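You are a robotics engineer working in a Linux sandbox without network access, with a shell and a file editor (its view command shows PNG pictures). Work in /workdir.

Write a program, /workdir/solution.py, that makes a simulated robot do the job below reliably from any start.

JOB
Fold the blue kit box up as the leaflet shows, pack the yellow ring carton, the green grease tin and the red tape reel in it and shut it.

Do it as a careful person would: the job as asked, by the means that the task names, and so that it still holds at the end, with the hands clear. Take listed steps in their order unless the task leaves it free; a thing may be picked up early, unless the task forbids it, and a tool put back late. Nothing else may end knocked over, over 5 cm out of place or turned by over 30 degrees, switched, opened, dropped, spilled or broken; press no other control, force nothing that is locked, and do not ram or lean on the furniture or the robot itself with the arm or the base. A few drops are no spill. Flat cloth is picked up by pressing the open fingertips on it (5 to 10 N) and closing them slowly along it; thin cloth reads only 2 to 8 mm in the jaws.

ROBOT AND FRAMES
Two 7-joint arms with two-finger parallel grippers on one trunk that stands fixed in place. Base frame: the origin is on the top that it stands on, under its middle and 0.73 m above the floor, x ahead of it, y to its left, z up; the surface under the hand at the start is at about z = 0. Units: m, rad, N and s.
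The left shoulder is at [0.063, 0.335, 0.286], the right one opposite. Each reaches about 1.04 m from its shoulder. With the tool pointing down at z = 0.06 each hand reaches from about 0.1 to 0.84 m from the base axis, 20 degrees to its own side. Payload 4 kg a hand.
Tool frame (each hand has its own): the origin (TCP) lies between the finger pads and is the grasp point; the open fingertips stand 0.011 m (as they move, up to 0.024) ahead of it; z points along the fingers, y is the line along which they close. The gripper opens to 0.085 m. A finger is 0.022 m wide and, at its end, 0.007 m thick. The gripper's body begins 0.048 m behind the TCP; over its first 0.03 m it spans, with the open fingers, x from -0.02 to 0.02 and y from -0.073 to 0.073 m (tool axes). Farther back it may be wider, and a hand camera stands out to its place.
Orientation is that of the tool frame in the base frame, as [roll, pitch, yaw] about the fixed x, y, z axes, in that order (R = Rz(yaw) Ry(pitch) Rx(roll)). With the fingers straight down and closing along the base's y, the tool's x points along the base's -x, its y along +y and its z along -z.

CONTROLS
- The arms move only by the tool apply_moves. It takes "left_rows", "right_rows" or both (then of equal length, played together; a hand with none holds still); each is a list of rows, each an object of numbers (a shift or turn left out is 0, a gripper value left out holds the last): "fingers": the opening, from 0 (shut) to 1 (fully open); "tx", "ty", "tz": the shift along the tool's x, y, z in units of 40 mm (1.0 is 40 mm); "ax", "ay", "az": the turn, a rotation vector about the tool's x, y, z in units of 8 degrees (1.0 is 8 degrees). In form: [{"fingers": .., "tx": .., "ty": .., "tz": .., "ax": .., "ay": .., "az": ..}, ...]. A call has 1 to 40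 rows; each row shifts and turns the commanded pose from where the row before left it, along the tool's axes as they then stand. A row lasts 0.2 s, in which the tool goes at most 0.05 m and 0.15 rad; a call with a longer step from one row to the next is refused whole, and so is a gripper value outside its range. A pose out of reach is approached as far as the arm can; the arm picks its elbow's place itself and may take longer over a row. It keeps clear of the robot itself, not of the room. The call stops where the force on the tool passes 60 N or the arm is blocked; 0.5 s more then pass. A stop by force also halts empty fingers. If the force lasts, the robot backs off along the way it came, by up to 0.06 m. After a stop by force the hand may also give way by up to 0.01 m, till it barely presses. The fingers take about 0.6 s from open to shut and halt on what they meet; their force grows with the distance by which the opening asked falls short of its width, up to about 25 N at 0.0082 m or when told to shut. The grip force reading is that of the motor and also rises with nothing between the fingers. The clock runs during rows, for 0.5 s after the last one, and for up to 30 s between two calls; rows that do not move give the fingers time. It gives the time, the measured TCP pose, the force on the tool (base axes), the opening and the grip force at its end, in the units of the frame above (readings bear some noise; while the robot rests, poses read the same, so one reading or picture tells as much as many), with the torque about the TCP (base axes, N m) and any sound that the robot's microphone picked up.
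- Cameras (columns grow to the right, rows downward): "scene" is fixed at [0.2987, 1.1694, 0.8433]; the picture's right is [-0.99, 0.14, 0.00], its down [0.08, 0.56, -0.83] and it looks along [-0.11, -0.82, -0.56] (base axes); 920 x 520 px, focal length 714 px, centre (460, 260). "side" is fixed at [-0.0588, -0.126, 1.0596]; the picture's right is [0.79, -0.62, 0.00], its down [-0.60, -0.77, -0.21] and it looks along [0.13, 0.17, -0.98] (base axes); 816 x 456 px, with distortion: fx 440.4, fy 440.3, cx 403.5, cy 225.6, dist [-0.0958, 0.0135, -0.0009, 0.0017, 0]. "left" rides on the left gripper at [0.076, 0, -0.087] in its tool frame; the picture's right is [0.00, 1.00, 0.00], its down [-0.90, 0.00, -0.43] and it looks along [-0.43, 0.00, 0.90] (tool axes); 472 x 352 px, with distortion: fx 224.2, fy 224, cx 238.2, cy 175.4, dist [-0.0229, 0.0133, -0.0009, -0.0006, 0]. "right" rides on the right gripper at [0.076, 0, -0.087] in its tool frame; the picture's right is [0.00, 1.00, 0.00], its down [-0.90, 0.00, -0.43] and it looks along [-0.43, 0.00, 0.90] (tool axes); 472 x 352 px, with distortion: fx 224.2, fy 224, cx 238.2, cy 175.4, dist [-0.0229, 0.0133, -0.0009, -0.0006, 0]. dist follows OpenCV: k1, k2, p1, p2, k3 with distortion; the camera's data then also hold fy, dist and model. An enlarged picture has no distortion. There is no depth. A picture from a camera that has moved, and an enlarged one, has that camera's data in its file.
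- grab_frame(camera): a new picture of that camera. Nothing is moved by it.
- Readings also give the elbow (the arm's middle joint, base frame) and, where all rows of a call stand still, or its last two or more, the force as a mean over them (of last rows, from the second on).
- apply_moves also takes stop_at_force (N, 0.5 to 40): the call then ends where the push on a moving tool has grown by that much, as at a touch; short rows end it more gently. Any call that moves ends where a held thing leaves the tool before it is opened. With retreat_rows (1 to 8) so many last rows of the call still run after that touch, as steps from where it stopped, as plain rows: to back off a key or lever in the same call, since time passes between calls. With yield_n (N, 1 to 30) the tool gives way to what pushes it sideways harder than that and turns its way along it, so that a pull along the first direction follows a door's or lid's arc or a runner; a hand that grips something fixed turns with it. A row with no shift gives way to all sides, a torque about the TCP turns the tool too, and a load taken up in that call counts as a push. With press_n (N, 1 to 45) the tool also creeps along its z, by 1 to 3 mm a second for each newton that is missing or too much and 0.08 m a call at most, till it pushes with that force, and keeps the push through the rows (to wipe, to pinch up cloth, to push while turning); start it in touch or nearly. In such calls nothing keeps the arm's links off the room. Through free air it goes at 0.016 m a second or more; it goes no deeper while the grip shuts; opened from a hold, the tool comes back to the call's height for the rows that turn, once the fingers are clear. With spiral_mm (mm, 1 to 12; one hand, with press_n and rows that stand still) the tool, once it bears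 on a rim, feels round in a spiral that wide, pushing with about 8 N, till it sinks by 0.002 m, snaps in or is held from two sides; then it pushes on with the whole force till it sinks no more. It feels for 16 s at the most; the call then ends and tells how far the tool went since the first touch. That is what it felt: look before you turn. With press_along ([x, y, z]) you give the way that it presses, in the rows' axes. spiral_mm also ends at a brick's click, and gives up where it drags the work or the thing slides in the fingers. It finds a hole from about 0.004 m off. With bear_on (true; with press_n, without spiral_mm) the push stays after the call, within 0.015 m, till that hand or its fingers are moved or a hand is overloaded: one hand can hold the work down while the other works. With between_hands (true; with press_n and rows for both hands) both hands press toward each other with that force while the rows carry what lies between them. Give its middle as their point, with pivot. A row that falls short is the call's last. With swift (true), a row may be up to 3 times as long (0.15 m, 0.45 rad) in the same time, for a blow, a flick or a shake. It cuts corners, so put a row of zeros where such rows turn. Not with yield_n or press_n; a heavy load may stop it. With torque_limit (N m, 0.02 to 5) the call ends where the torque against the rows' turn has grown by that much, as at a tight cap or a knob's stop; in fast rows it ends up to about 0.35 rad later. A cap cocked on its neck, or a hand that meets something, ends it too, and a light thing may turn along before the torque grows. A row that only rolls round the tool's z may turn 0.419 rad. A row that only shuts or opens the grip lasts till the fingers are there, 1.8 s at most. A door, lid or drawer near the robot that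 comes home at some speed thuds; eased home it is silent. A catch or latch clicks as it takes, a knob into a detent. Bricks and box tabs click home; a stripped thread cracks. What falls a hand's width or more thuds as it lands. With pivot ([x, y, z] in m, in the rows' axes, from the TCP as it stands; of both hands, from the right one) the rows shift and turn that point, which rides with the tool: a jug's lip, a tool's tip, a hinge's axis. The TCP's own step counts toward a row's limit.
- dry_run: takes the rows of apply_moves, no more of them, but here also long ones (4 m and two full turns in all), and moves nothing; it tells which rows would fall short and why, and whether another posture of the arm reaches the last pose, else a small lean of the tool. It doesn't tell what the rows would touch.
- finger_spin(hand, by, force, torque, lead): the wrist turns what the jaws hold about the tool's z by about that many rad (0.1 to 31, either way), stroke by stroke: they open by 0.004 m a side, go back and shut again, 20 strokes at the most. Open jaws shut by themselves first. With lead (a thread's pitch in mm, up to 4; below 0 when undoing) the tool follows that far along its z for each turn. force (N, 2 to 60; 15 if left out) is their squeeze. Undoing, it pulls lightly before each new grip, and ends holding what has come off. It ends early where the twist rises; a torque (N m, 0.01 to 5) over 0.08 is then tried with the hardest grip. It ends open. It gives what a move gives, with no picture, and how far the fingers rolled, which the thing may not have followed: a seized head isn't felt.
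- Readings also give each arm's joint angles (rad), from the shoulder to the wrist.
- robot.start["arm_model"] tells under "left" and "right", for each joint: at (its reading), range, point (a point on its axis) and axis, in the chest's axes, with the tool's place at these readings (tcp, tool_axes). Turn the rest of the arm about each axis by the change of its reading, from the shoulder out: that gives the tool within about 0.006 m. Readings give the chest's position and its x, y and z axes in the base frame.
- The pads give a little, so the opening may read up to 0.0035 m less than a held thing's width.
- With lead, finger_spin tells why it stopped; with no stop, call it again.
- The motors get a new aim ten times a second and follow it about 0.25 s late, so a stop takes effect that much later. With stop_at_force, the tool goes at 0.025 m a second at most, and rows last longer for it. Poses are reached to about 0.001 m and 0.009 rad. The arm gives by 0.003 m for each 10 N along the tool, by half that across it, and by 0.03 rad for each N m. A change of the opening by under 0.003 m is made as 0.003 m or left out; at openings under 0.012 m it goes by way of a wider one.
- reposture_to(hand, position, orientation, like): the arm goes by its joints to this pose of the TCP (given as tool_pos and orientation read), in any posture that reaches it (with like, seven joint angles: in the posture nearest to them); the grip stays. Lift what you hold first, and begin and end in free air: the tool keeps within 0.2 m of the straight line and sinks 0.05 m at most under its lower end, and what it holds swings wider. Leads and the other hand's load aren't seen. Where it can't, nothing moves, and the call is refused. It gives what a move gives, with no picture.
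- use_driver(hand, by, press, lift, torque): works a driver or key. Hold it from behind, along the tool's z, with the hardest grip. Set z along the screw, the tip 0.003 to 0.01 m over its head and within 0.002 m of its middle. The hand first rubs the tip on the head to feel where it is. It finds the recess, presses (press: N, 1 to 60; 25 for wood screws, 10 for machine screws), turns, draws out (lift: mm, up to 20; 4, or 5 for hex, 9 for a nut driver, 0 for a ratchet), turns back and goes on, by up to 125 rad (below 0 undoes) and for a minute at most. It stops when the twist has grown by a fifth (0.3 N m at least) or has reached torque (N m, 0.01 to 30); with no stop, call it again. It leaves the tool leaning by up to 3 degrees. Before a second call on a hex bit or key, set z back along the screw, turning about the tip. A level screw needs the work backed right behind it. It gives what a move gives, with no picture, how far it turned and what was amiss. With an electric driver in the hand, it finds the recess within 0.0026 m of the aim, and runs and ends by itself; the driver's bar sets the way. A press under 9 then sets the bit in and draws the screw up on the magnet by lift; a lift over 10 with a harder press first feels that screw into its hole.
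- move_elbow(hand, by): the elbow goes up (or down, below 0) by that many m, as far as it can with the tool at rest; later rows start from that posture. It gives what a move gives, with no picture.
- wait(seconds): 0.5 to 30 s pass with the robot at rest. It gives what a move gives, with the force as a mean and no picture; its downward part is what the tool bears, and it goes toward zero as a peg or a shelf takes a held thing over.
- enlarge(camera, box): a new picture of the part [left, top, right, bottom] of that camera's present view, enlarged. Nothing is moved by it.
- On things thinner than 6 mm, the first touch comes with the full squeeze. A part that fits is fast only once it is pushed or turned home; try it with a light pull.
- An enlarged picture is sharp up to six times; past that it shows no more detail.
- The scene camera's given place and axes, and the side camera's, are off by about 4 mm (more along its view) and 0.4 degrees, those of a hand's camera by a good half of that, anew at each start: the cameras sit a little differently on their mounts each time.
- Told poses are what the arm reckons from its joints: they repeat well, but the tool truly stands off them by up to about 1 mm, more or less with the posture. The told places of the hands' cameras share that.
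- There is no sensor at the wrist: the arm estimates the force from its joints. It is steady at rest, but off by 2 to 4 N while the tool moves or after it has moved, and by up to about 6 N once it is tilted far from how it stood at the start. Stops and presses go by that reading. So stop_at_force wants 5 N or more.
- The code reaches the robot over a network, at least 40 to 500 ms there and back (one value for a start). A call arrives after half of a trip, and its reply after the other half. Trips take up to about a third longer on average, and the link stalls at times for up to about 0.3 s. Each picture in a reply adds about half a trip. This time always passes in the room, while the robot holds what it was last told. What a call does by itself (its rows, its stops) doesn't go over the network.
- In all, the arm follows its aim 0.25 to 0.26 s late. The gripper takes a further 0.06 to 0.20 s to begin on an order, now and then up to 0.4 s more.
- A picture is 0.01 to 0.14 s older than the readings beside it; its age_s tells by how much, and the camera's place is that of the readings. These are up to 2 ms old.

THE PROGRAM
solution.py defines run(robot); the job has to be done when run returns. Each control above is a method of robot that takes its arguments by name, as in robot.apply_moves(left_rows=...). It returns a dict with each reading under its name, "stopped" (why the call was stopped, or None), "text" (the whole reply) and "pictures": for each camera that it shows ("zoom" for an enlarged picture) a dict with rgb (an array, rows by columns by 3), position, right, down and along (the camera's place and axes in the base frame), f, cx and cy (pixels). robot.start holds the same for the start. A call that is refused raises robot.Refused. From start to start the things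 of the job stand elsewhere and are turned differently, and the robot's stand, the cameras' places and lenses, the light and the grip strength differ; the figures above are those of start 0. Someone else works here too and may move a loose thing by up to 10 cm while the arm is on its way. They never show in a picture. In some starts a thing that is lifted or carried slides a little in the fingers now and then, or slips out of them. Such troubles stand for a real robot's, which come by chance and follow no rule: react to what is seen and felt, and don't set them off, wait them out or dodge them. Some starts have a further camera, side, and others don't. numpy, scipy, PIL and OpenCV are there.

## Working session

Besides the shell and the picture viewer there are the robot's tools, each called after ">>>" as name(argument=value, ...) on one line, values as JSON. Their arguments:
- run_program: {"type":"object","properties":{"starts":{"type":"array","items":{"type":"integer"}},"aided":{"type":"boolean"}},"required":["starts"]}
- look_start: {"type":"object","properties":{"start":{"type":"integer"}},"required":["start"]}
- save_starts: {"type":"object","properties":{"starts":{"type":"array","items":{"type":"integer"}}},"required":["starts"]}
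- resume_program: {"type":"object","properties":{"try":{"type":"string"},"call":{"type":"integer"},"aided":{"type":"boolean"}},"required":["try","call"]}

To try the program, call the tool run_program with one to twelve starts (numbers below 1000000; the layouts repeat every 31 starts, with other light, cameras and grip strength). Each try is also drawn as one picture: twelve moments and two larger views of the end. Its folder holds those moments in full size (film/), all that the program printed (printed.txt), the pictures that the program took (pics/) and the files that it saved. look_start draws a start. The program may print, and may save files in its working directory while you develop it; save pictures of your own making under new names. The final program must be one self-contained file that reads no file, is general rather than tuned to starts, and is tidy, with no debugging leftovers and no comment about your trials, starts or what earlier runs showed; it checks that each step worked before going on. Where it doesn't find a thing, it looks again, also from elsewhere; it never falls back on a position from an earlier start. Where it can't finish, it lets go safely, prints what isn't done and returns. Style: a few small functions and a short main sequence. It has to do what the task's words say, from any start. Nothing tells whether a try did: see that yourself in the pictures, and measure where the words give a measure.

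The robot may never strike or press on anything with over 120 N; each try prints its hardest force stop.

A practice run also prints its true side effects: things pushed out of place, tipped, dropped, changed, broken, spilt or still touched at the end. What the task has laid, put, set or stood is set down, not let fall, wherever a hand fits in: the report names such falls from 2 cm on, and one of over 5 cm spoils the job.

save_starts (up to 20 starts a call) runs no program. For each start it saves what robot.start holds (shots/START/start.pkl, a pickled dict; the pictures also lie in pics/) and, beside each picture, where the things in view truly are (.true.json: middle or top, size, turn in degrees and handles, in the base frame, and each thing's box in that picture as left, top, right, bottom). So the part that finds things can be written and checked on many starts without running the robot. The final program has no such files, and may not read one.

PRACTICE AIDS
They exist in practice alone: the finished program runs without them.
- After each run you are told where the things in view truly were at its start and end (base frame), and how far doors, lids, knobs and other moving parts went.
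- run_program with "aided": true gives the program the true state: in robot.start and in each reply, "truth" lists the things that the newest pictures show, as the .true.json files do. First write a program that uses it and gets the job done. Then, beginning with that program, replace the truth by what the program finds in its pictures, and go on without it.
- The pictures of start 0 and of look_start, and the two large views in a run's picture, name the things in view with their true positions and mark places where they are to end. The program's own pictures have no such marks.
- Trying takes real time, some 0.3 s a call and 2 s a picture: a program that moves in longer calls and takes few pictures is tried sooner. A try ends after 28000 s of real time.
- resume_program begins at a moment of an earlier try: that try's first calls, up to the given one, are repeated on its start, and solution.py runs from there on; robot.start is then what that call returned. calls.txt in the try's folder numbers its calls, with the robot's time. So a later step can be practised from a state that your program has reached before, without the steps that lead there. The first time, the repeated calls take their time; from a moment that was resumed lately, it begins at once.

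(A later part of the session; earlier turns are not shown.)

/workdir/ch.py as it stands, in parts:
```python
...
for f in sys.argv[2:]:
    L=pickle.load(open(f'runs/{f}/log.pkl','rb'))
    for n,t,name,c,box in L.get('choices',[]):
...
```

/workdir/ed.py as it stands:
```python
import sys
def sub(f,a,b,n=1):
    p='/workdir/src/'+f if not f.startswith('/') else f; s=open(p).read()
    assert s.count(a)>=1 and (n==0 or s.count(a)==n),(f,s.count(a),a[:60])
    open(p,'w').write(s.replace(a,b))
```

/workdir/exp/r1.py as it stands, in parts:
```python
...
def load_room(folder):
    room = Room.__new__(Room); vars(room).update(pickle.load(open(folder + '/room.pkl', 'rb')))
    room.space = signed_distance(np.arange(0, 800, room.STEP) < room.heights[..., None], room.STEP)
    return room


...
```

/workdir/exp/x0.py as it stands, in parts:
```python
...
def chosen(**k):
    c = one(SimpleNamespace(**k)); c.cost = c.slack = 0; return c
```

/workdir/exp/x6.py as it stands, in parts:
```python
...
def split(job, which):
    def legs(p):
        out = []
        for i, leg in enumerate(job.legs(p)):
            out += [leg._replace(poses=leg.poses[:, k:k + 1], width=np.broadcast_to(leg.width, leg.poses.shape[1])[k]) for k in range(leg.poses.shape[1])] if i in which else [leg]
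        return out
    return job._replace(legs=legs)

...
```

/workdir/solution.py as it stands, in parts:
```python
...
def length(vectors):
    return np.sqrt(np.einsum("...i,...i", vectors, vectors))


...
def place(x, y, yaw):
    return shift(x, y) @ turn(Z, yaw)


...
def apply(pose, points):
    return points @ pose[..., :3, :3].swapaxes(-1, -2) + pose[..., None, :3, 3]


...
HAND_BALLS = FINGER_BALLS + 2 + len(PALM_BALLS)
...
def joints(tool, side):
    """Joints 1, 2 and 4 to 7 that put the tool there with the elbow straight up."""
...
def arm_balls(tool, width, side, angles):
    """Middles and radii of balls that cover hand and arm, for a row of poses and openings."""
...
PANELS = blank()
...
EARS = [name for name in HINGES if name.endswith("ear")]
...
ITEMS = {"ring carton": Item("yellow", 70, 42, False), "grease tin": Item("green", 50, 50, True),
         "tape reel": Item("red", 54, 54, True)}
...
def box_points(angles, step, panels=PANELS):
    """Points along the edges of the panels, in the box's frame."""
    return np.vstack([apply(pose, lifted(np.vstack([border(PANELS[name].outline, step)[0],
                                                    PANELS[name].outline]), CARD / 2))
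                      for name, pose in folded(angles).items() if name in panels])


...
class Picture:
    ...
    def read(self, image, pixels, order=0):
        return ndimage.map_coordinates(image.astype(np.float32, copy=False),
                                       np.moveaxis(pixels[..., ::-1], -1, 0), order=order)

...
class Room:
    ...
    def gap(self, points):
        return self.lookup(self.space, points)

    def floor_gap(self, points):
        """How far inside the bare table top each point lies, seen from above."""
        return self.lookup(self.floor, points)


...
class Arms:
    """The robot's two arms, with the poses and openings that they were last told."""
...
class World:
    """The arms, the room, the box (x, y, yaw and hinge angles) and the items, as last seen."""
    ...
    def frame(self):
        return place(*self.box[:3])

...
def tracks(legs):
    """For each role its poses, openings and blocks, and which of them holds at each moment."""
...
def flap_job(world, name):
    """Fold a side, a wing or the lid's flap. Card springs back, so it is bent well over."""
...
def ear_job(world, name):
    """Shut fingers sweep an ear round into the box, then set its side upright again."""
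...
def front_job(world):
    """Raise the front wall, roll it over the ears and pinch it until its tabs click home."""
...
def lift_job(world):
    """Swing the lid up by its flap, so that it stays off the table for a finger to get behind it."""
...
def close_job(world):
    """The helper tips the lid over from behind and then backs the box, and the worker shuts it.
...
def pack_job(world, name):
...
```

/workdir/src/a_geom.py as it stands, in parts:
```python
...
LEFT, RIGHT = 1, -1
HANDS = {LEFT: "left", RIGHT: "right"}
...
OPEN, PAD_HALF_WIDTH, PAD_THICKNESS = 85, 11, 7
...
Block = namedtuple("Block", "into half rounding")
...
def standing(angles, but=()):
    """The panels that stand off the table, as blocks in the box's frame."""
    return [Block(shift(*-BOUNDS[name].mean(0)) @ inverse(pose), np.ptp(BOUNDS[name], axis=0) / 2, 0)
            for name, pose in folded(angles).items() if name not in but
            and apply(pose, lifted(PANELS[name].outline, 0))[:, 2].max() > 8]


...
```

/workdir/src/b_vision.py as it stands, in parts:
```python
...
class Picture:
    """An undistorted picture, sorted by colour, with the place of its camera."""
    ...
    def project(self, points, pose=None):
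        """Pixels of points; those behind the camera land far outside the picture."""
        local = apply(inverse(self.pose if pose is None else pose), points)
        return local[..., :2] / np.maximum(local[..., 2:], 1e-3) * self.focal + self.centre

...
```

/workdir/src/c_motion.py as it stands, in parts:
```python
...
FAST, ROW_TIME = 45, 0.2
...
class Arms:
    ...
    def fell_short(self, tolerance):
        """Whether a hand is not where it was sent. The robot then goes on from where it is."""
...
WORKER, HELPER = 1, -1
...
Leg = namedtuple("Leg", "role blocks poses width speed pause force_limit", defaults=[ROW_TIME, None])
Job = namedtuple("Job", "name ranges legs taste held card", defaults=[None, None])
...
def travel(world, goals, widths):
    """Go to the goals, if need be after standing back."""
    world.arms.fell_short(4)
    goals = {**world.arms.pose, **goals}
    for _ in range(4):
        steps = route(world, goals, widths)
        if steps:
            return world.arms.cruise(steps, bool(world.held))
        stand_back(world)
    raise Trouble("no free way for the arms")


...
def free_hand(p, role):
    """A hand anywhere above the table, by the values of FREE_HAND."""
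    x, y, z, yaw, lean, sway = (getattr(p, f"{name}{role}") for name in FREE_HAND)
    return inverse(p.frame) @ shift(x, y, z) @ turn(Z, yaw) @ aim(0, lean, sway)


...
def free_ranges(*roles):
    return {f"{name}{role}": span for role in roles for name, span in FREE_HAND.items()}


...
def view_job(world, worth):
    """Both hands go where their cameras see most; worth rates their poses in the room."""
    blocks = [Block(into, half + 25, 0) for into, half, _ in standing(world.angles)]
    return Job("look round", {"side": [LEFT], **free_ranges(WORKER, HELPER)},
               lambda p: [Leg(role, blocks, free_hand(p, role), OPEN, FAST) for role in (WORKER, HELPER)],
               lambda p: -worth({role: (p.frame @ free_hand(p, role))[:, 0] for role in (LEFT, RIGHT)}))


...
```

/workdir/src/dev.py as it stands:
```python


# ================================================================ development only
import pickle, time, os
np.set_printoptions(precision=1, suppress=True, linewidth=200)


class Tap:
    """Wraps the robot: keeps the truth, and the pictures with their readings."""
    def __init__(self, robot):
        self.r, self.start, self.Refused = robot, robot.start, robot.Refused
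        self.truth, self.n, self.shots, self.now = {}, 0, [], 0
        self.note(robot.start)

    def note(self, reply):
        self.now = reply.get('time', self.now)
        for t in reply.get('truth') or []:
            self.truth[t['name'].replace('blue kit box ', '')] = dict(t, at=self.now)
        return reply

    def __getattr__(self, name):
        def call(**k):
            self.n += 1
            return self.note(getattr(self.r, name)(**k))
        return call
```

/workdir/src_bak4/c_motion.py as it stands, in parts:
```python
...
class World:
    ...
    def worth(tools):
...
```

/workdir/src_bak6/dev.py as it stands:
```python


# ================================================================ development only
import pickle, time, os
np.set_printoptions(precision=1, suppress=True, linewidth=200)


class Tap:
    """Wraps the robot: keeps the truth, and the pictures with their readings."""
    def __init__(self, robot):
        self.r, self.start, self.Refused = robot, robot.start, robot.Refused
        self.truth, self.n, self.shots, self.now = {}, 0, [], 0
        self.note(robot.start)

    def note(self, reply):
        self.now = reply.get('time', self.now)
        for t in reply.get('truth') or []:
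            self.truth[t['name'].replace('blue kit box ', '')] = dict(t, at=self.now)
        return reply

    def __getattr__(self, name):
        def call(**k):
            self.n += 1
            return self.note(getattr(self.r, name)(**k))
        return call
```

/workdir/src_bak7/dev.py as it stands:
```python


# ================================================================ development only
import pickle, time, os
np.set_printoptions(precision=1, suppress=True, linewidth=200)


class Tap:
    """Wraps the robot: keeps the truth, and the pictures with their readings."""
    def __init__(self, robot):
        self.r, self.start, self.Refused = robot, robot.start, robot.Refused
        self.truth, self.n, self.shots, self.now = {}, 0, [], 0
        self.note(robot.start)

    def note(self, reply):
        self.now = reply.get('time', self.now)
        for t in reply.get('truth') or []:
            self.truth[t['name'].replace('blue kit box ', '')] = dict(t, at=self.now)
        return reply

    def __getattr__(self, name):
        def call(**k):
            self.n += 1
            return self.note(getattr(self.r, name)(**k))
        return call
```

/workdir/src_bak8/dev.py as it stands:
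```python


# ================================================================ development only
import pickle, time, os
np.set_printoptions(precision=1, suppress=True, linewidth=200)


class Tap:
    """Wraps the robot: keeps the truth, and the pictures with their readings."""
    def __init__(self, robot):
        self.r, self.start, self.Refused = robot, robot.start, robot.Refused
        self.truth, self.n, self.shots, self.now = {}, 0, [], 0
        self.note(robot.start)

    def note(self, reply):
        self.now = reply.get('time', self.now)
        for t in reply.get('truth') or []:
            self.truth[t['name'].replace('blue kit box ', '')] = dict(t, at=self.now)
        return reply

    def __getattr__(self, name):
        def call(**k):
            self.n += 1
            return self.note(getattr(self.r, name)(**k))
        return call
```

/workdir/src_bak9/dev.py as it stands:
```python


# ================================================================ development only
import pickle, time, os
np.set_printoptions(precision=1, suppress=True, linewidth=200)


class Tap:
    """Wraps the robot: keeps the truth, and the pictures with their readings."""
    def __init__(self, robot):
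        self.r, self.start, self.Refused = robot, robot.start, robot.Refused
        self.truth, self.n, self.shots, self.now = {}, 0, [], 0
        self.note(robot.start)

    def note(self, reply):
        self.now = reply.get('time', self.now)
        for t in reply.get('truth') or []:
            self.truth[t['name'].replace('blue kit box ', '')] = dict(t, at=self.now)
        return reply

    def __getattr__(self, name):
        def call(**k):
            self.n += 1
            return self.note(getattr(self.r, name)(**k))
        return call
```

```bash
cd /workdir && python - <<'EOF'
import sys; sys.path.insert(0,'/workdir')
from ed import sub
sub('c_motion.py','''    """Go to the goals, if need be after standing back."""
    world.arms.fell_short(4)
    goals = {**world.arms.pose, **goals}
''','''    """Go to the goals, if need be after standing back. A hand that holds an item keeps its grip."""
    world.arms.fell_short(4)
    goals = {**world.arms.pose, **goals}
    widths = {side: width for side, width in widths.items() if not (world.held and side == world.worker)}
''')
sub('c_motion.py','''    """Both hands go where their cameras see most; worth rates their poses in the room."""
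    blocks = [Block(into, half + 25, 0) for into, half, _ in standing(world.angles)]
    return Job("look round", {"side": [LEFT], **free_ranges(WORKER, HELPER)},
               lambda p: [Leg(role, blocks, free_hand(p, role), OPEN, FAST) for role in (WORKER, HELPER)],
               lambda p: -worth({role: (p.frame @ free_hand(p, role))[:, 0] for role in (LEFT, RIGHT)}))
''','''    """Both hands go where their cameras see most; worth rates their poses in the room. A held item stays low."""
    def taste(p):
        tools = {side: (p.frame @ free_hand(p, side))[:, 0] for side in HANDS}
        return 0.2 * bool(world.held) * tools[world.worker][:, Z, 3] - worth(tools)

    blocks = [Block(into, half + 25, 0) for into, half, _ in standing(world.angles)]
    return Job("look round", {"side": [LEFT], **free_ranges(WORKER, HELPER)},
               lambda p: [Leg(role, blocks, free_hand(p, role), OPEN, FAST) for role in (WORKER, HELPER)], taste)
''')
EOF
for f in x0 x6 z2 z5; do echo "--$f"; cat exp/$f.py; done; sed -n 300,421p src/b_vision.py
```

```text
--x0
def peek(world, names, waits=(0,), tag='', zoom=False):
    tap = world.robot; s = ''; a = world.arms
    for t in waits:
        if t: tap.wait(seconds=t)
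        tap.grab_frame(camera=HANDS[world.worker])
        if any(tap.truth[n]['at'] < tap.now for n in names): tap.grab_frame(camera=HANDS[-world.worker])
        s += ' '.join(f"{short(n)}={tap.truth[n]['now']:.0f}" for n in names) + ' | '
    B = inverse(world.frame); b = tap.truth['blue kit box']
    d = apply(B, np.array([b['centre']]) * 1000)[0, :2]
    s += f'box {d.round()} {wrap(b["yaw"] - world.box[2]):.0f}'
    for side in (world.worker, -world.worker):
        s += f' F{(B[:3, :3] @ a.reading(side, "ft_force")).round().astype(int)}e{(B[:3, :3] @ (a.measured(side) - a.pose[side])[:3, 3]).round().astype(int)}'
    print(f'\n  {tag}', s, end='')

def with_peeks(job, at):
    def legs(p):
        out = []
        for i, leg in enumerate(job.legs(p)): out += [leg] + ([partial(at[i], tag=i)] if i in at else [])
        return out
    return job._replace(legs=legs)

def chosen(**k):
    c = one(SimpleNamespace(**k)); c.cost = c.slack = 0; return c
--x6
def verbose():
    G = globals(); play0 = Arms.play; push0 = push_on
    def push(world, role, via, way, force, stiffness):
        a = world.arms; s = world.worker * role; R = world.frame[:3, :3]
        def play(self, steps, carrying=False):
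            try: play0(self, steps, carrying)
            finally: print(f' F{(R.T @ (a.reading(s, "ft_force") - world.idle_force)).round().astype(int)}e{(R.T @ (a.measured(s) - a.pose[s])[:3, 3]).round(1)}', end='')
        Arms.play = play; print('\n  push', role, end='')
        try: return push0(world, role, via, way, force, stiffness)
        finally: Arms.play = play0
    G['push_on'] = push

def split(job, which):
    def legs(p):
        out = []
        for i, leg in enumerate(job.legs(p)):
            out += [leg._replace(poses=leg.poses[:, k:k + 1], width=np.broadcast_to(leg.width, leg.poses.shape[1])[k]) for k in range(leg.poses.shape[1])] if i in which else [leg]
        return out
    return job._replace(legs=legs)

def logged(folder, n):
    L = pickle.load(open(f'/workdir/runs/{folder}/log.pkl', 'rb'))
    k = [c for c in L['choices'] if c[0] == n][0]; return k[2], chosen(**{a: b for a, b in k[3].items() if a not in ('cost', 'slack')})

def padpeek(name):
    def f(world, tag):
        peek(world, [name], tag=tag); a = world.arms; s = world.worker; o = a.opening(s)
        P = apply(inverse(world.frame @ place(*PANELS[name].hinge)) @ a.measured(s), np.array([(x, y * o / 2, tip(o)) for x in (-11, 11) for y in (-1, 1)]))
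        P = P[P[:, 0] > P[:, 0].mean()]; print(f' pad {P[P[:, 2].argmin()]}', end='')
    return f
--z2
# replay a logged job with the readings after every leg
ORIGINAL = True
def report(world, tag):
    a = world.arms; B = inverse(world.frame); s = ''
    for side in (world.worker, -world.worker):
        s += f' F{(B[:3, :3] @ a.reading(side, "ft_force")).round().astype(int)}e{(B[:3, :3] @ (a.measured(side) - a.pose[side])[:3, 3]).round().astype(int)}o{a.opening(side):.0f}el{length(1000 * a.reading(side, "elbow") - elbow_place(joints(a.pose[side], side), side)):.0f}'
    print(f'\n  {tag}', s, end='')

def run0(robot):
    world = World(robot); a = world.arms; tap = world.robot; verbose()
    name, c = logged(*LOG['from']); c.frame = world.frame[None, None]; c.sink = np.full((1, 1), 1.8); c.squeeze = np.full((1, 1), 6.)
    part = name.replace('fold the ', ''); item = [n for n in ITEMS if n in name]
    job = (front_job(world) if part == 'front wall' else ear_job(world, part) if part in EARS else flap_job(world, part) if part in PANELS and part != 'back wall'
           else aside_job(world, item[0], world.frame[None]) if 'aside' in name else pack_job(world, item[0]) if item else close_job(world) if 'shut' in name else lift_job(world))
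    legs = job.legs(c)
    job = with_peeks(job, {i: report for i, l in enumerate(legs) if isinstance(l, Leg) and i > 1})
    try: perform(world, job, c)
    except Trouble as e:
        print('\n', str(e)[:330]); report(world, 'end')
        for cam in world.mounts: tap.grab_frame(camera=cam)
--z5

ORIGINAL = True
def lidpeek(world, tag):
    tap = world.robot; a = world.arms
    names = ['back wall', 'lid', 'lid flap']
    for cam in (HANDS[world.worker], HANDS[-world.worker], 'scene'):
        if any(tap.truth[n]['at'] < tap.now - 0.3 for n in names): tap.grab_frame(camera=cam)
    B = inverse(world.frame); b = tap.truth['blue kit box']; T = {n: tap.truth[n]['now'] for n in names}
    s = ' '.join(f"{T[n]:.0f}" + '?' * (tap.truth[n]['at'] < tap.now - 0.3) for n in names)
    d = apply(B, np.array([b['centre']]) * 1000)[0, :2]
    P = folded({**world.angles, **T})['lid flap']; tipp = apply(P, np.array([(0, 304, 0.)]))[0]; o = a.opening(world.worker)
    pads = apply(B @ a.measured(world.worker), np.array([(0, y * o / 2, tip(o)) for y in (-1, 1)])); pad = pads[pads[:, 1].argmin()] - (*d, 0)
    s += f' tip{tipp[1:].round().astype(int)} r{apply(inverse(P), pad[None])[0, 1] - 273.6:.0f} box{d.round().astype(int)}'
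    for side in (world.worker, -world.worker): s += f' F{(B[:3, :3] @ a.reading(side, "ft_force")).round().astype(int)[1:]}'
    print(f'\n {tag}', s, end='')

FROM = 12
perform_plain = perform
def perform(world, job, c):
    if 'shut' in job.name:
        if world.tries[job.name]: raise Stop
        job = with_peeks(job, {i: lidpeek for i, l in enumerate(job.legs(c)) if isinstance(l, Leg) and i >= FROM})
    perform_plain(world, job, c)
    if 'shut' in job.name: world.robot.wait(seconds=30); lidpeek(world, 'later')
        return np.r_[np.clip(extent, top, np.maximum(top, foot)) - extent, 1.5 * blur] * scale

    rims = item_rim(name, ITEM_HEIGHT + 1), item_rim(name, 1)
    extent = (pixels @ COMPASS.T).max(0)
    ray = picture.rays(pixels.mean(0)[None])[0]
    distance = (picture.eye[Z] - ITEM_HEIGHT) / max(-ray[Z], 0.05)
    scale = distance / picture.focal[0]
    if not 500 < len(pixels) * scale ** 2 < 15000:
        return None
    fit = min((least_squares(misfit, [*(picture.eye + distance * ray)[:2], yaw, 0], loss="soft_l1", max_nfev=25)
               for yaw in ([0] if ITEMS[name].round else [0, 60, 120])), key=lambda f: f.cost)
    outline = apply(place(*fit.x[:3]), np.vstack(rims))
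    unseen = np.mean(~picture.holds(picture.project(outline), 3) | picture.hidden(outline))
    coarseness = max(abs(fit.x[3]), 1) * scale / max(-ray[Z], 0.05)
    return Sighting(*fit.x[:3], 3 * np.abs(fit.fun).mean() + coarseness + 20 * unseen)


def sightings(pictures, name):
    """Everything of the item's colour and about its shape, surest first. Glare may whiten it."""
    found = []
    for picture in pictures:
        colour = picture.colours[ITEMS[name].colour]
        for mask in (colour, colour | picture.colours["glare"]):
            count, labels = cv2.connectedComponents(cv2.morphologyEx(np.uint8(mask), cv2.MORPH_CLOSE, np.ones((5, 5))))
            found += [fit_item(picture, name, np.argwhere(labels == label)[:, ::-1])
                      for label in range(1, count) if colour[labels == label].sum() > 40]
    return sorted({s for s in found if s and s.doubt < 35}, key=lambda s: s.doubt)


# ---------------------------------------------------------------- the room

def signed_distance(solid, step):
    outside, inside = ndimage.distance_transform_edt(~solid), ndimage.distance_transform_edt(solid)
    return np.float32(step * np.where(solid, 0.5 - inside, outside - 0.5))


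class Room:
    """The table, the walls at its back and ends, and whatever stands on it for good."""
    STEP = 10
    STAND_HEIGHT, STAND_SLOPE, CLUTTER_HEIGHT = 275, 1.96, 100

    def __init__(self, pictures, box, items):
        self.pictures, self.box = pictures, box
        self.find_table()
        self.low = np.array([-950.0, -1100.0, 0.0])
        cells = grid(self.low[:2], (950, 1100), self.STEP)
        points = apply(self.frame, cells)
        on_table = self.on_table(points)
        trunk = self.trunk_heights(points, 0)
        bare = from_above(pictures, "wood", points) | self.under_blank(points, 15)
        bare |= self.trunk_heights(points, 25) > 0
        for item in items:
            bare |= length(points[..., :2] - item[:2]) < 60
        taken = ndimage.binary_opening(on_table & ~bare, np.ones((3, 3)))
        heights = np.maximum(self.clutter_heights(taken), trunk)
        heights[(cells[..., 0] > self.extent[1, 0]) | (cells[..., 1] < self.extent[0, 1])
                | (cells[..., 1] > self.extent[1, 1])] = 2000
        self.heights = heights
        self.space = signed_distance(np.arange(0, 800, self.STEP) < heights[..., None], self.STEP)
        self.floor = signed_distance(taken | ~on_table, self.STEP)[..., None]
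        self.into = (inverse(self.frame @ shift(*self.low))[:3] / self.STEP).astype(np.float32)
        self.not_bare = points[::4, ::4][taken[::4, ::4]]

    def unknown(self, middle, reach):
        """Points of the table top, within reach of middle, that no picture has shown to be bare."""
        return self.not_bare[length(self.not_bare - middle) < reach]

    def on_table(self, points):
        points = apply(inverse(self.frame), points)[..., :2]
        return ((points > self.extent[0]) & (points < self.extent[1])).all(-1)

    def under_blank(self, points, margin):
        x, y, _ = np.moveaxis(apply(inverse(self.box), points), -1, 0)
        return (abs(x) < np.interp(y, (-165, -128, 124, 255, 304), (76, 120, 120, 108, 60)) + margin) & (
            abs(y - 69) < 235 + margin)

    @staticmethod
    def trunk_heights(points, margin):
        """The arms' feet and the mast between them, which leans back."""
        x, y = points[..., 0], abs(points[..., 1])
        return np.select([(x < 15 + margin) & (x > -350) & (y < 28 + margin),
                          np.hypot(x - 60, y - 330) < 52 + margin,
                          (np.hypot(x, y) < 54 + margin) | (abs(x) < 88 + margin) & (y < 28 + margin)],
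                         [215 - 4.2 * x, 330, 120])

    def find_table(self):
        """frame has its x across the table toward the back wall; extent is the table in it."""
        points = grid((-900, -1100), (1100, 1100), self.STEP)
        wood = ndimage.binary_opening(from_above(self.pictures, "surely wood", points), np.ones((4, 4)))
        labels, _ = ndimage.label(wood)
        wood &= np.bincount(labels.ravel())[labels] > 150
        ways = np.arange(0, 180, 0.5)
        across = points[wood][:, :2] @ np.array([cos(ways), sin(ways)])
        way = ways[np.ptp(np.percentile(across, (0.5, 99.5), axis=0), axis=0).argmin()]
        print_on_leaflet = from_above(self.pictures, "blue", points) & ~self.under_blank(points, 30)
        offsets = apply(turn(Z, -way), points[print_on_leaflet] - self.box[:3, 3])
        self.frame = turn(Z, way + 180 * (np.sign(offsets[abs(offsets[:, 1]) < 500, 0]).sum() < 0))
        feet = apply(inverse(self.frame), np.array([shoulder(side)[:3, 3] for side in HANDS]))[:, :2]
        known = np.r_[apply(inverse(self.frame), points[wood])[:, :2], feet + (60, 135), feet - (0, 135)]
        self.extent = np.array([known.min(0), known.max(0)]) + [[-5], [5]]

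    def clutter_heights(self, taken):
        """What reaches far back is a leaflet's stand, which slopes away; the rest is low."""
        runs, _ = ndimage.label(taken, [[0, 1, 0]] * 3)
        rows = np.indices(taken.shape)[0]
        behind = rows - ndimage.minimum(rows, runs, np.arange(runs.max() + 1))[runs]
        slope = np.minimum(self.STAND_SLOPE * self.STEP * (behind + 1), self.STAND_HEIGHT)
        deep = np.bincount(runs.ravel())[runs] * self.STEP > 110
        heights = taken * np.where(deep, slope, self.CLUTTER_HEIGHT)
        return ndimage.grey_dilation(heights, (1, 5))

    def lookup(self, field, points):
        cells = self.into[:, :3] @ points.reshape(-1, 3).T.astype(np.float32) + self.into[:, 3:] + 0.5
        index = np.ravel_multi_index(cells.astype(int), field.shape, mode="clip")
        return field.ravel()[index].reshape(points.shape[:-1])

    def gap(self, points):
        return self.lookup(self.space, points)

    def floor_gap(self, points):
        """How far inside the bare table top each point lies, seen from above."""
        return self.lookup(self.floor, points)
```

```bash
cd /workdir && python - <<'EOF'
import json,glob
f=glob.glob('shots/0/pics/*scene*.true.json') or glob.glob('shots/*/pics/*scene*.true.json')
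for t in json.load(open(f[0])) if isinstance(json.load(open(f[0])),list) else json.load(open(f[0]))['things']:
    if 'leaflet' in t['name']: print(t)
EOF
sed -n 1,40p t7.py; grep -n "def arm_balls" -B32 -A28 src/a_geom.py
```

```text
{'name': 'leaflet', 'centre': [0.489, 0.033, 0.133], 'size': [0.42, 0.193, 0.265], 'yaw': -87.0, 'tilt': 0, 'foot_top_z': [0.0, 0.265], 'box': [223, 146, 339, 379]}
exec(open('t4.py').read().split("if __name__")[0])
import copy
def explain(w,job,moving,effort):
    ranges={"side":[LEFT,RIGHT],**job.ranges}
    if moving: ranges.update(dx=(-300,300),dy=(-350,350),dyaw=(-moving,moving),bow_x=(-80,80),bow_y=(-80,80))
    typical=one(SimpleNamespace(**{k:max(v) for k,v in ranges.items()})); typical.frame=w.frame
    moments=key_moments(job.legs(typical))
    best,cost=search(lambda p:judge(w,job,p,moments)[0],ranges,islands=16*effort,rounds=18+6*effort)
    c=one(best); cost2,slack,loose=judge(w,job,c)
    s,_,_=job_slack(w,job,c)
    if moving: s=s+way_slack(w,c)[0]
    print(f'  {cost:.0f}/{cost2[0]:.0f}',np.ravel(s).round().astype(int).tolist(),' '.join(f'{k}={v:.0f}' for k,v in vars(best).items() if k not in('rock','squeeze','sink')),np.round(spot_of(c.frame[0,0])))
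for n in map(int,sys.argv[1:]):
    f,w=make(n); out=[]
    try:
        for _ in range(30):
            jobs=next_jobs(w)
            if not jobs: break
            perform(w,*arrange(w,jobs))
    except Trouble as e:
        print(n,e,w.box[:3].round(),{k:np.round(v[:2]).tolist() for k,v in w.items.items()})
        pickle.dump({k:v for k,v in vars(w).items() if k in('box','items','packed','worker')}|{'pose':w.arms.pose},open(f'v/stuck{n}.pkl','wb'))
        print('  joint room floor rollspan blocks | joint room floor rollspan blocks | arms card | floor_end floor_way room_end room_way')
        for mv,e in((0,2),(70,4),(70,4),(180,4),(180,4)): explain(w,jobs[0],mv,e)
157-
158-def tool_pose(angles, side):
159-    azimuth, stoop, bend, twist, nod, roll = np.moveaxis(angles, -1, 0)
160-    return (shoulder(side) @ turn(Z, azimuth) @ turn(Y, stoop) @ shift(z=UPPER_ARM)
161-            @ turn(Y, bend) @ shift(z=FOREARM) @ turn(Z, twist) @ turn(Y, nod)
162-            @ turn(Z, roll + 180) @ shift(z=WRIST_TO_TOOL))
163-
164-
165-def elbow_place(angles, side):
166-    azimuth, stoop = angles[..., 0], angles[..., 1]
167-    way = np.stack([sin(stoop) * cos(azimuth), sin(stoop) * sin(azimuth), cos(stoop)], -1)
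168-    return shoulder(side)[..., :3, 3] + UPPER_ARM * way
169-
170-
171-def joint_slack(tool, side, angles):
172-    """How far, about in mm, the arm is from its limits, from leaning back and from a straight wrist."""
173-    span = length(tool[..., :3, 3] - WRIST_TO_TOOL * tool[..., :3, 2] - shoulder(side)[..., :3, 3])
174-    azimuth, stoop, _, twist, nod, roll = np.moveaxis(angles, -1, 0)
175-    return np.min([span - 265, 710 - span, 160 - abs(azimuth), 5 * stoop + 20, 2 * (110 - nod), 155 - abs(roll),
176-                   150 * (sin(nod) * (cos(twist) + 0.5 * abs(sin(twist))) - 0.2)], 0)
177-
178-
179-def hand_balls(width):
180-    """Balls (x, y, z, radius) that cover a hand, in its tool frame; fingers first."""
181-    end, face = tip(width), width / 2
182-    finger = [(-6.5, face + 3.5, end - 4.5, 5), (6.5, face + 3.5, end - 4.5, 5),
183-              (0, face + 4, end - 21, 11), (0, face + 14, end - 46, 18)]
184-    knuckle = (0, 43 + 0.07 * width, -64 - 0.2 * width, 24)
185-    return np.array([(x, y * half, z, radius) for x, y, z, radius in finger + [knuckle]
186-                     for half in (1, -1)] + PALM_BALLS)
187-
188-
189:def arm_balls(tool, width, side, angles):
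190-    """Middles and radii of balls that cover hand and arm, for a row of poses and openings."""
191-    hand = np.array([hand_balls(w) for w in np.broadcast_to(width, tool.shape[-3])])
192-    top, elbow = shoulder(side)[..., :3, 3], elbow_place(angles, side)
193-    wrist = tool[..., :3, 3] - WRIST_TO_TOOL * tool[..., :3, 2]
194-    limbs = ([wrist + 55 * tool[..., :3, 2]] + [wrist + s * (elbow - wrist) for s in (0, .25, .5, .75)]
195-             + [elbow + s * (top - elbow) for s in (0, .2, .4, .58)])
196-    middles = np.concatenate([apply(tool, hand[..., :3]), np.stack(limbs, -2)], -2)
197-    radii = np.r_[hand[0, :, 3], 52, 66, 54, 56, 64, 80, 66, 60, 56]
198-    return middles.astype(np.float32), radii.astype(np.float32)
199-
200-
201-def gap_between(first, second):
202-    """The least gap between the balls of two arms, less the berth that the robot gives its limbs."""
203-    (a, a_radii), (b, b_radii) = first, second
204-    squares = (a * a).sum(-1)[..., None] + (b * b).sum(-1)[..., None, :] - 2 * a @ b.swapaxes(-1, -2)
205-    return (np.sqrt(np.maximum(squares, 0)) - ((a_radii + BERTH)[:, None] + b_radii + BERTH)).min((-1, -2))
206-
207-
208-# ---------------------------------------------------------------- the box and what goes in it
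209-
210-CARD, WALL_HEIGHT, ITEM_HEIGHT = 3, 42, 18
211-Panel = namedtuple("Panel", "parent hinge outline")
212-Block = namedtuple("Block", "into half rounding")
213-
214-
215-def blank():
216-    """The flat blank: x across it, y toward the lid. A hinge is (x, y, outward direction)."""
217-    def mirrored(half):
```

```bash
cd /workdir && ./mk2 exp/r1.py exp/x0.py exp/x6.py && cp solution.py dev_now.py && cat > lf1.py <<'EOF'
exec(open('dev_now.py').read())
import sys
TRUE={'127_start218':(423,-84,-49),'127_start219':(437,-208,-87),'127_start234':(510,136,-92),'127_start229':(446,-26,-49),'127_start230':(440,-191,-98),'127_start231':(445,-283,-97),'127_start232':(524,71,-88),'127_start233':(474,-47,-47),'127_start235':(498,-115,-52),'127_start236':(458,-293,-87)}
def surface(pose):
    u,s=np.meshgrid(np.linspace(-210,210,43),np.linspace(0,1,28))
    return apply(place(*pose),np.c_[u.ravel(),-96.5+135*s.ravel(),265*s.ravel()]),u.ravel(),s.ravel()
class W: pass
for f,pose in TRUE.items():
    room=load_room('runs/'+f); P,u,s=surface(pose); g=room.gap(P)
    k=g.argmax(); print(f,'map gap on true leaflet: max %.0f at u=%.0f s=%.2f, 90%% %.0f, median %.0f'%(g[k],u[k],s[k],np.percentile(g,90),np.median(g)), 'floor gap at foot', room.floor_gap(P[s==0]).max().round())
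    L=pickle.load(open(f'runs/{f}/log.pkl','rb'))
    if f[-3:] not in ('218','219','234'): continue
    for n,t,name,vals,box in L['choices']:
        st=[x for x in L['states'] if x['n']==n][-1]
        world=World.__new__(World); vars(world).update(st['world']); world.room=room; world.arms=Arms.__new__(Arms); vars(world.arms).update(st['arms'])
        if 'move' in name or 'aside' in name: continue
        c=chosen(**{a:b for a,b in vals.items() if a not in('cost','slack')}); c.frame=world.frame[None,None]; c.sink=np.full((1,1),1.8); c.squeeze=np.full((1,1),6.)
        part=name.replace('fold the ',''); item=[i for i in ITEMS if i in name]
        job=(front_job(world) if part=='front wall' else ear_job(world,part) if part in EARS else flap_job(world,part) if part in PANELS and part!='back wall' else pack_job(world,item[0]) if item else close_job(world) if 'shut' in name else lift_job(world))
        out=''
        for role,tr in tracks(job.legs(c)).items():
            side=int(c.side[0,0])*role; tool=c.frame@tr.poses; ang=joints(tool,side); m,r=arm_balls(tool,tr.widths,side,ang)
            d=length(m[0][:,:,None]-P).min(-1)-r; i,j=np.unravel_index(d.argmin(),d.shape)
            if d.min()<30: out+=f' role{role} gap {d.min():.0f} ball {j}/{HAND_BALLS} moment {i}/{len(d)} mapgap {room.gap(m[0][i,j][None])[0]-r[j]:.0f} z {m[0][i,j,2]:.0f};'
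        if job.card is not None:
            d=length(apply(world.frame,job.card)[:,None]-P).min()
            if d<20: out+=f' card {d:.0f}'
        d=length(apply(world.frame,box_points(world.angles,30))[:,None]-P).min()
        if d<15: out+=f' box {d:.0f}'
        if out: print('   ',n,name,out)
EOF
python lf1.py
```

```text
127_start218 map gap on true leaflet: max 5 at u=-160 s=0.00, 90% 5, median 5 floor gap at foot 9.0
    29 fold the left side  role1 gap 15 ball 7/18 moment 1/35 mapgap 13 z 54; card 20 box 11
    53 fold the right side  box 5
    70 fold the left back ear  role1 gap 28 ball 11/18 moment 5/28 mapgap 28 z 109; box 4
    82 fold the right back ear  box 5
    95 fold the right front ear  box 4
    109 fold the left front ear  box 5
127_start219 map gap on true leaflet: max 25 at u=-210 s=0.00, 90% 17, median 15 floor gap at foot 27.0
    33 fold the left side  role1 gap 25 ball 8/18 moment 8/35 mapgap 34 z 93; card 18
    64 fold the right side  role-1 gap 25 ball 11/18 moment 1/4 mapgap 36 z 79; box 6
    84 fold the right front ear  role-1 gap 22 ball 11/18 moment 1/4 mapgap 29 z 91; box 5
    97 fold the right back ear  role-1 gap 29 ball 9/18 moment 1/4 mapgap 38 z 82; box 6
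    122 fold the left front ear  role1 gap 13 ball 11/18 moment 1/28 mapgap 32 z 102;
    139 fold the left back ear  role1 gap 23 ball 11/18 moment 1/28 mapgap 28 z 92;
    168 fold the front wall  role1 gap 15 ball 11/18 moment 4/74 mapgap 32 z 98; card 13 box 11
    193 fold the left lid wing  role1 gap 10 ball 7/18 moment 1/35 mapgap 13 z 54;
    238 fold the right lid wing  role-1 gap 22 ball 11/18 moment 1/4 mapgap 32 z 77;
    264 fold the lid flap  role1 gap 2 ball 11/18 moment 4/24 mapgap 15 z 100; card 8 box 4
    282 fold the back wall  card 8 box 4
    380 shut the lid  box 6
127_start234 map gap on true leaflet: max 15 at u=-40 s=0.00, 90% 9, median 5 floor gap at foot 17.0
    32 fold the right side  box 2
    57 fold the left side  card 9 box 5
    135 fold the left front ear  role1 gap 19 ball 11/18 moment 1/28 mapgap 28 z 126;
    211 fold the right lid wing  box 14
    231 fold the lid flap  box 12
    250 fold the back wall  card 15 box 12
    288 pack the grease tin  box 15
    308 pack the tape reel  box 14
    330 shut the lid  role-1 gap 11 ball 9/18 moment 33/35 mapgap 16 z 92; card 16 box 14
127_start229 map gap on true leaflet: max 5 at u=-210 s=0.00, 90% 5, median -5 floor gap at foot 9.0
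127_start230 map gap on true leaflet: max 5 at u=-210 s=0.00, 90% 5, median -5 floor gap at foot 9.0
127_start231 map gap on true leaflet: max 5 at u=-200 s=0.00, 90% 5, median -5 floor gap at foot 9.0
127_start232 map gap on true leaflet: max 15 at u=-130 s=0.00, 90% 9, median 5 floor gap at foot 17.0
127_start233 map gap on true leaflet: max 15 at u=-60 s=0.00, 90% 9, median 5 floor gap at foot 17.0
127_start235 map gap on true leaflet: max 9 at u=210 s=0.93, 90% 5, median -5 floor gap at foot 9.0
127_start236 map gap on true leaflet: max 5 at u=-210 s=0.00, 90% 5, median -5 floor gap at foot 9.0
```

```bash
cd /workdir && cat vlog.py | head -30; cat > lf2.py <<'EOF'
exec(open('dev_now.py').read())
import sys
from PIL import Image
exec(open('lf1.py').read().split('class W')[0].split('import sys')[1])
def survey_pics(f):
    L=pickle.load(open(f'runs/{f}/log.pkl','rb')); st=L['states'][0]
    files=sorted(glob.glob(f'runs/{f}/pics/*.png'),key=lambda s:(int(s.split('/')[-1].split('_')[0])))
    first={p.split('_')[-1][:-4]:p for p in files if '/000_' in p}; rest=[p for p in files if '/000_' not in p]
    out=[]
    for p in L['pics']:
        if p['time']>st['time']: break
        file=first[p['camera']] if p['first'] else rest.pop(0)
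        assert p['camera'] in file
        out.append(Picture(p['camera'],dict(p['data'],rgb=np.array(Image.open(file).convert('RGB'))),st['world']['mounts'][p['camera']],p['balls']))
    return out,st['world']
if __name__=='__main__':
  for f,pose in TRUE.items():
    pics,w=survey_pics(f); u,v=np.meshgrid(np.linspace(-190,190,39),np.arange(-40,41,2.),indexing='ij')
    P=apply(place(*pose),np.stack([u,v-96.5,0*u],-1)); s=''
    for p in pics:
        wood=p.read(p.colours['wood'],p.project(P))>0
        seen=wood[:,:8].all(1)
        if seen.sum()>3:
            last=np.array([v[0][np.nonzero(r)[0].max()] for r in wood[seen]]); s+=f' {p.camera[:2]}{seen.sum()}:{np.median(last):.0f}/{last.max():.0f}'
    print(f,s)
EOF
python lf2.py
```

```text
# offline access to logged pictures and looks
import sys,os,glob,pickle,json
os.environ['OMP_NUM_THREADS']=os.environ['OPENBLAS_NUM_THREADS']='1'
exec(''.join(open(f).read() for f in sorted(glob.glob('/workdir/src/[a-e]_*.py'))+['/workdir/src/dev.py']))
cv2.setNumThreads(1)
from PIL import Image
short = lambda n: ''.join(w[0] for w in n.split())
NAMES=['x','y','yaw']+[short(n) for n in HINGES]
class Log:
    def __init__(s,folder):
        s.folder='/workdir/runs/'+folder; s.L=pickle.load(open(s.folder+'/log.pkl','rb'))
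        files=sorted(glob.glob(s.folder+'/pics/*.png'),key=lambda f:(int(os.path.basename(f).split('_')[0]),f)); first=[f for f in files if os.path.basename(f).startswith('000_')]; rest=[f for f in files if f not in first]
        s.files=[]
        for p in s.L['pics']:
            if p['first']: s.files.append(s.folder+f"/pics/000_{p['camera']}.png")
            else:
                while not rest[0].endswith(p['camera']+'.png') or (os.path.exists(rest[0][:-3]+'json') and abs(np.subtract(json.load(open(rest[0][:-3]+'json'))['position'],p['data']['position'])).max()>3e-4): rest.pop(0)
                s.files.append(rest.pop(0))
        s.looks=s.L['looks']
    def rgb(s,i): return np.array(Image.open(s.files[i]).convert('RGB'))
    def pic(s,i):
        p=s.L['pics'][i]; P=Picture(p['camera'],dict(p['data'],rgb=s.rgb(i)),[q for q in s.L['pics'] if q['camera']==p['camera']][-1]['mount'],p['balls']); P.file=s.files[i]
        d=p['data']; lens=np.eye(3); lens[:2,:2],lens[:2,2]=np.diag(P.focal),P.centre
        P.show=cv2.undistort(s.rgb(i),lens,np.array(d.get('dist',np.zeros(5)),float)); return P
RUNS=['055_start12','055_start15','058_start4','058_start8','066_start3','066_start9','069_start11','069_start5','088_start11','088_start14','088_start2','088_start3','088_start6']
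def draw(P,values,k=3,crop=True):
    im=cv2.resize(P.show,None,fx=k,fy=k,interpolation=cv2.INTER_CUBIC)
    marks,px,nr=blue_borders(P,box_state(values)); ok=abs(border_offsets(P,px,nr,3))<2
    for p,o in zip(px,ok): cv2.circle(im,tuple(((p+.5)*k).astype(int)),2,(0,255,0) if o else (255,0,0),-1)
    return im
127_start218  sc24:-16/-14 le16:-4/-2 si15:-4/-2 le17:-2/-2 ri12:0/2 sc24:-16/-12 si13:-4/-2 le17:-2/0 ri16:0/2 sc11:-14/-14 si8:-3/-2 le5:-12/-4 ri13:0/4 sc16:-16/-14 si9:-6/-4
127_start219  sc39:18/20 ri11:-4/-4 si39:0/2 le29:0/2 ri34:0/2 sc39:18/20 si39:0/2 ri31:-2/0 sc14:18/20 si39:0/2 le28:0/2 sc33:16/20 si39:0/2
127_start234  ri6:0/0 si7:-4/-4 le4:2/4 ri5:2/2 si5:-4/-4
127_start229  sc39:0/4 ri21:0/0 le27:-2/-2 si39:-2/0 le35:2/2 ri28:0/2 sc16:0/2 si39:-2/0 le37:0/2 sc9:0/2 si39:-2/0 le6:-7/2 ri33:0/2 sc26:0/2 si39:-2/0
127_start230  sc39:2/4 si32:2/4 le28:2/4 ri39:2/4 sc28:2/4 si28:2/4 ri39:0/4 sc36:2/4 si4:2/2 le28:2/2 ri15:0/0 sc30:2/4 si21:2/4
127_start231  sc39:-6/-4 ri15:-4/-2 si39:-2/0 ri39:0/4 sc12:-6/-4 si17:-4/-2 le33:2/2 sc10:-6/-6 si26:-4/-2 le20:1/2 sc19:-6/-4 si31:-2/0
127_start232  sc39:6/8 ri39:0/0 le23:-2/0 si39:2/4 le39:0/0 ri16:0/0 sc30:5/8 si24:2/4 le28:0/0 ri39:0/2 sc33:6/8 si29:2/4 le31:0/2 ri19:-20/-14 sc37:6/12 si30:2/4
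127_start233  sc36:8/10 le33:-4/-2 si39:-4/-2 le39:0/2 ri34:0/2 sc16:6/8 si39:-4/-2 le7:-18/-12 sc31:6/10 si35:-4/-2 le27:0/2 ri39:0/4 sc36:8/10 si35:-4/-2
127_start235  sc25:-4/-2 ri10:0/2 le35:-2/0 si39:-2/0 le31:2/2 ri39:0/4 sc39:-4/-2 si28:-2/0 le20:2/2 ri39:0/2 sc7:-6/-4 si39:-2/0 le7:-20/-12 sc8:-6/-4 si33:-2/-2
127_start236  sc39:-4/-2 ri38:-2/-2 le29:-2/0 si21:-4/-2 le39:0/2 ri30:-2/0 si39:-4/-2 le39:0/2 sc28:-4/-2 si13:-4/-2 ri39:0/2 sc25:-4/-4 si21:-4/-2
```

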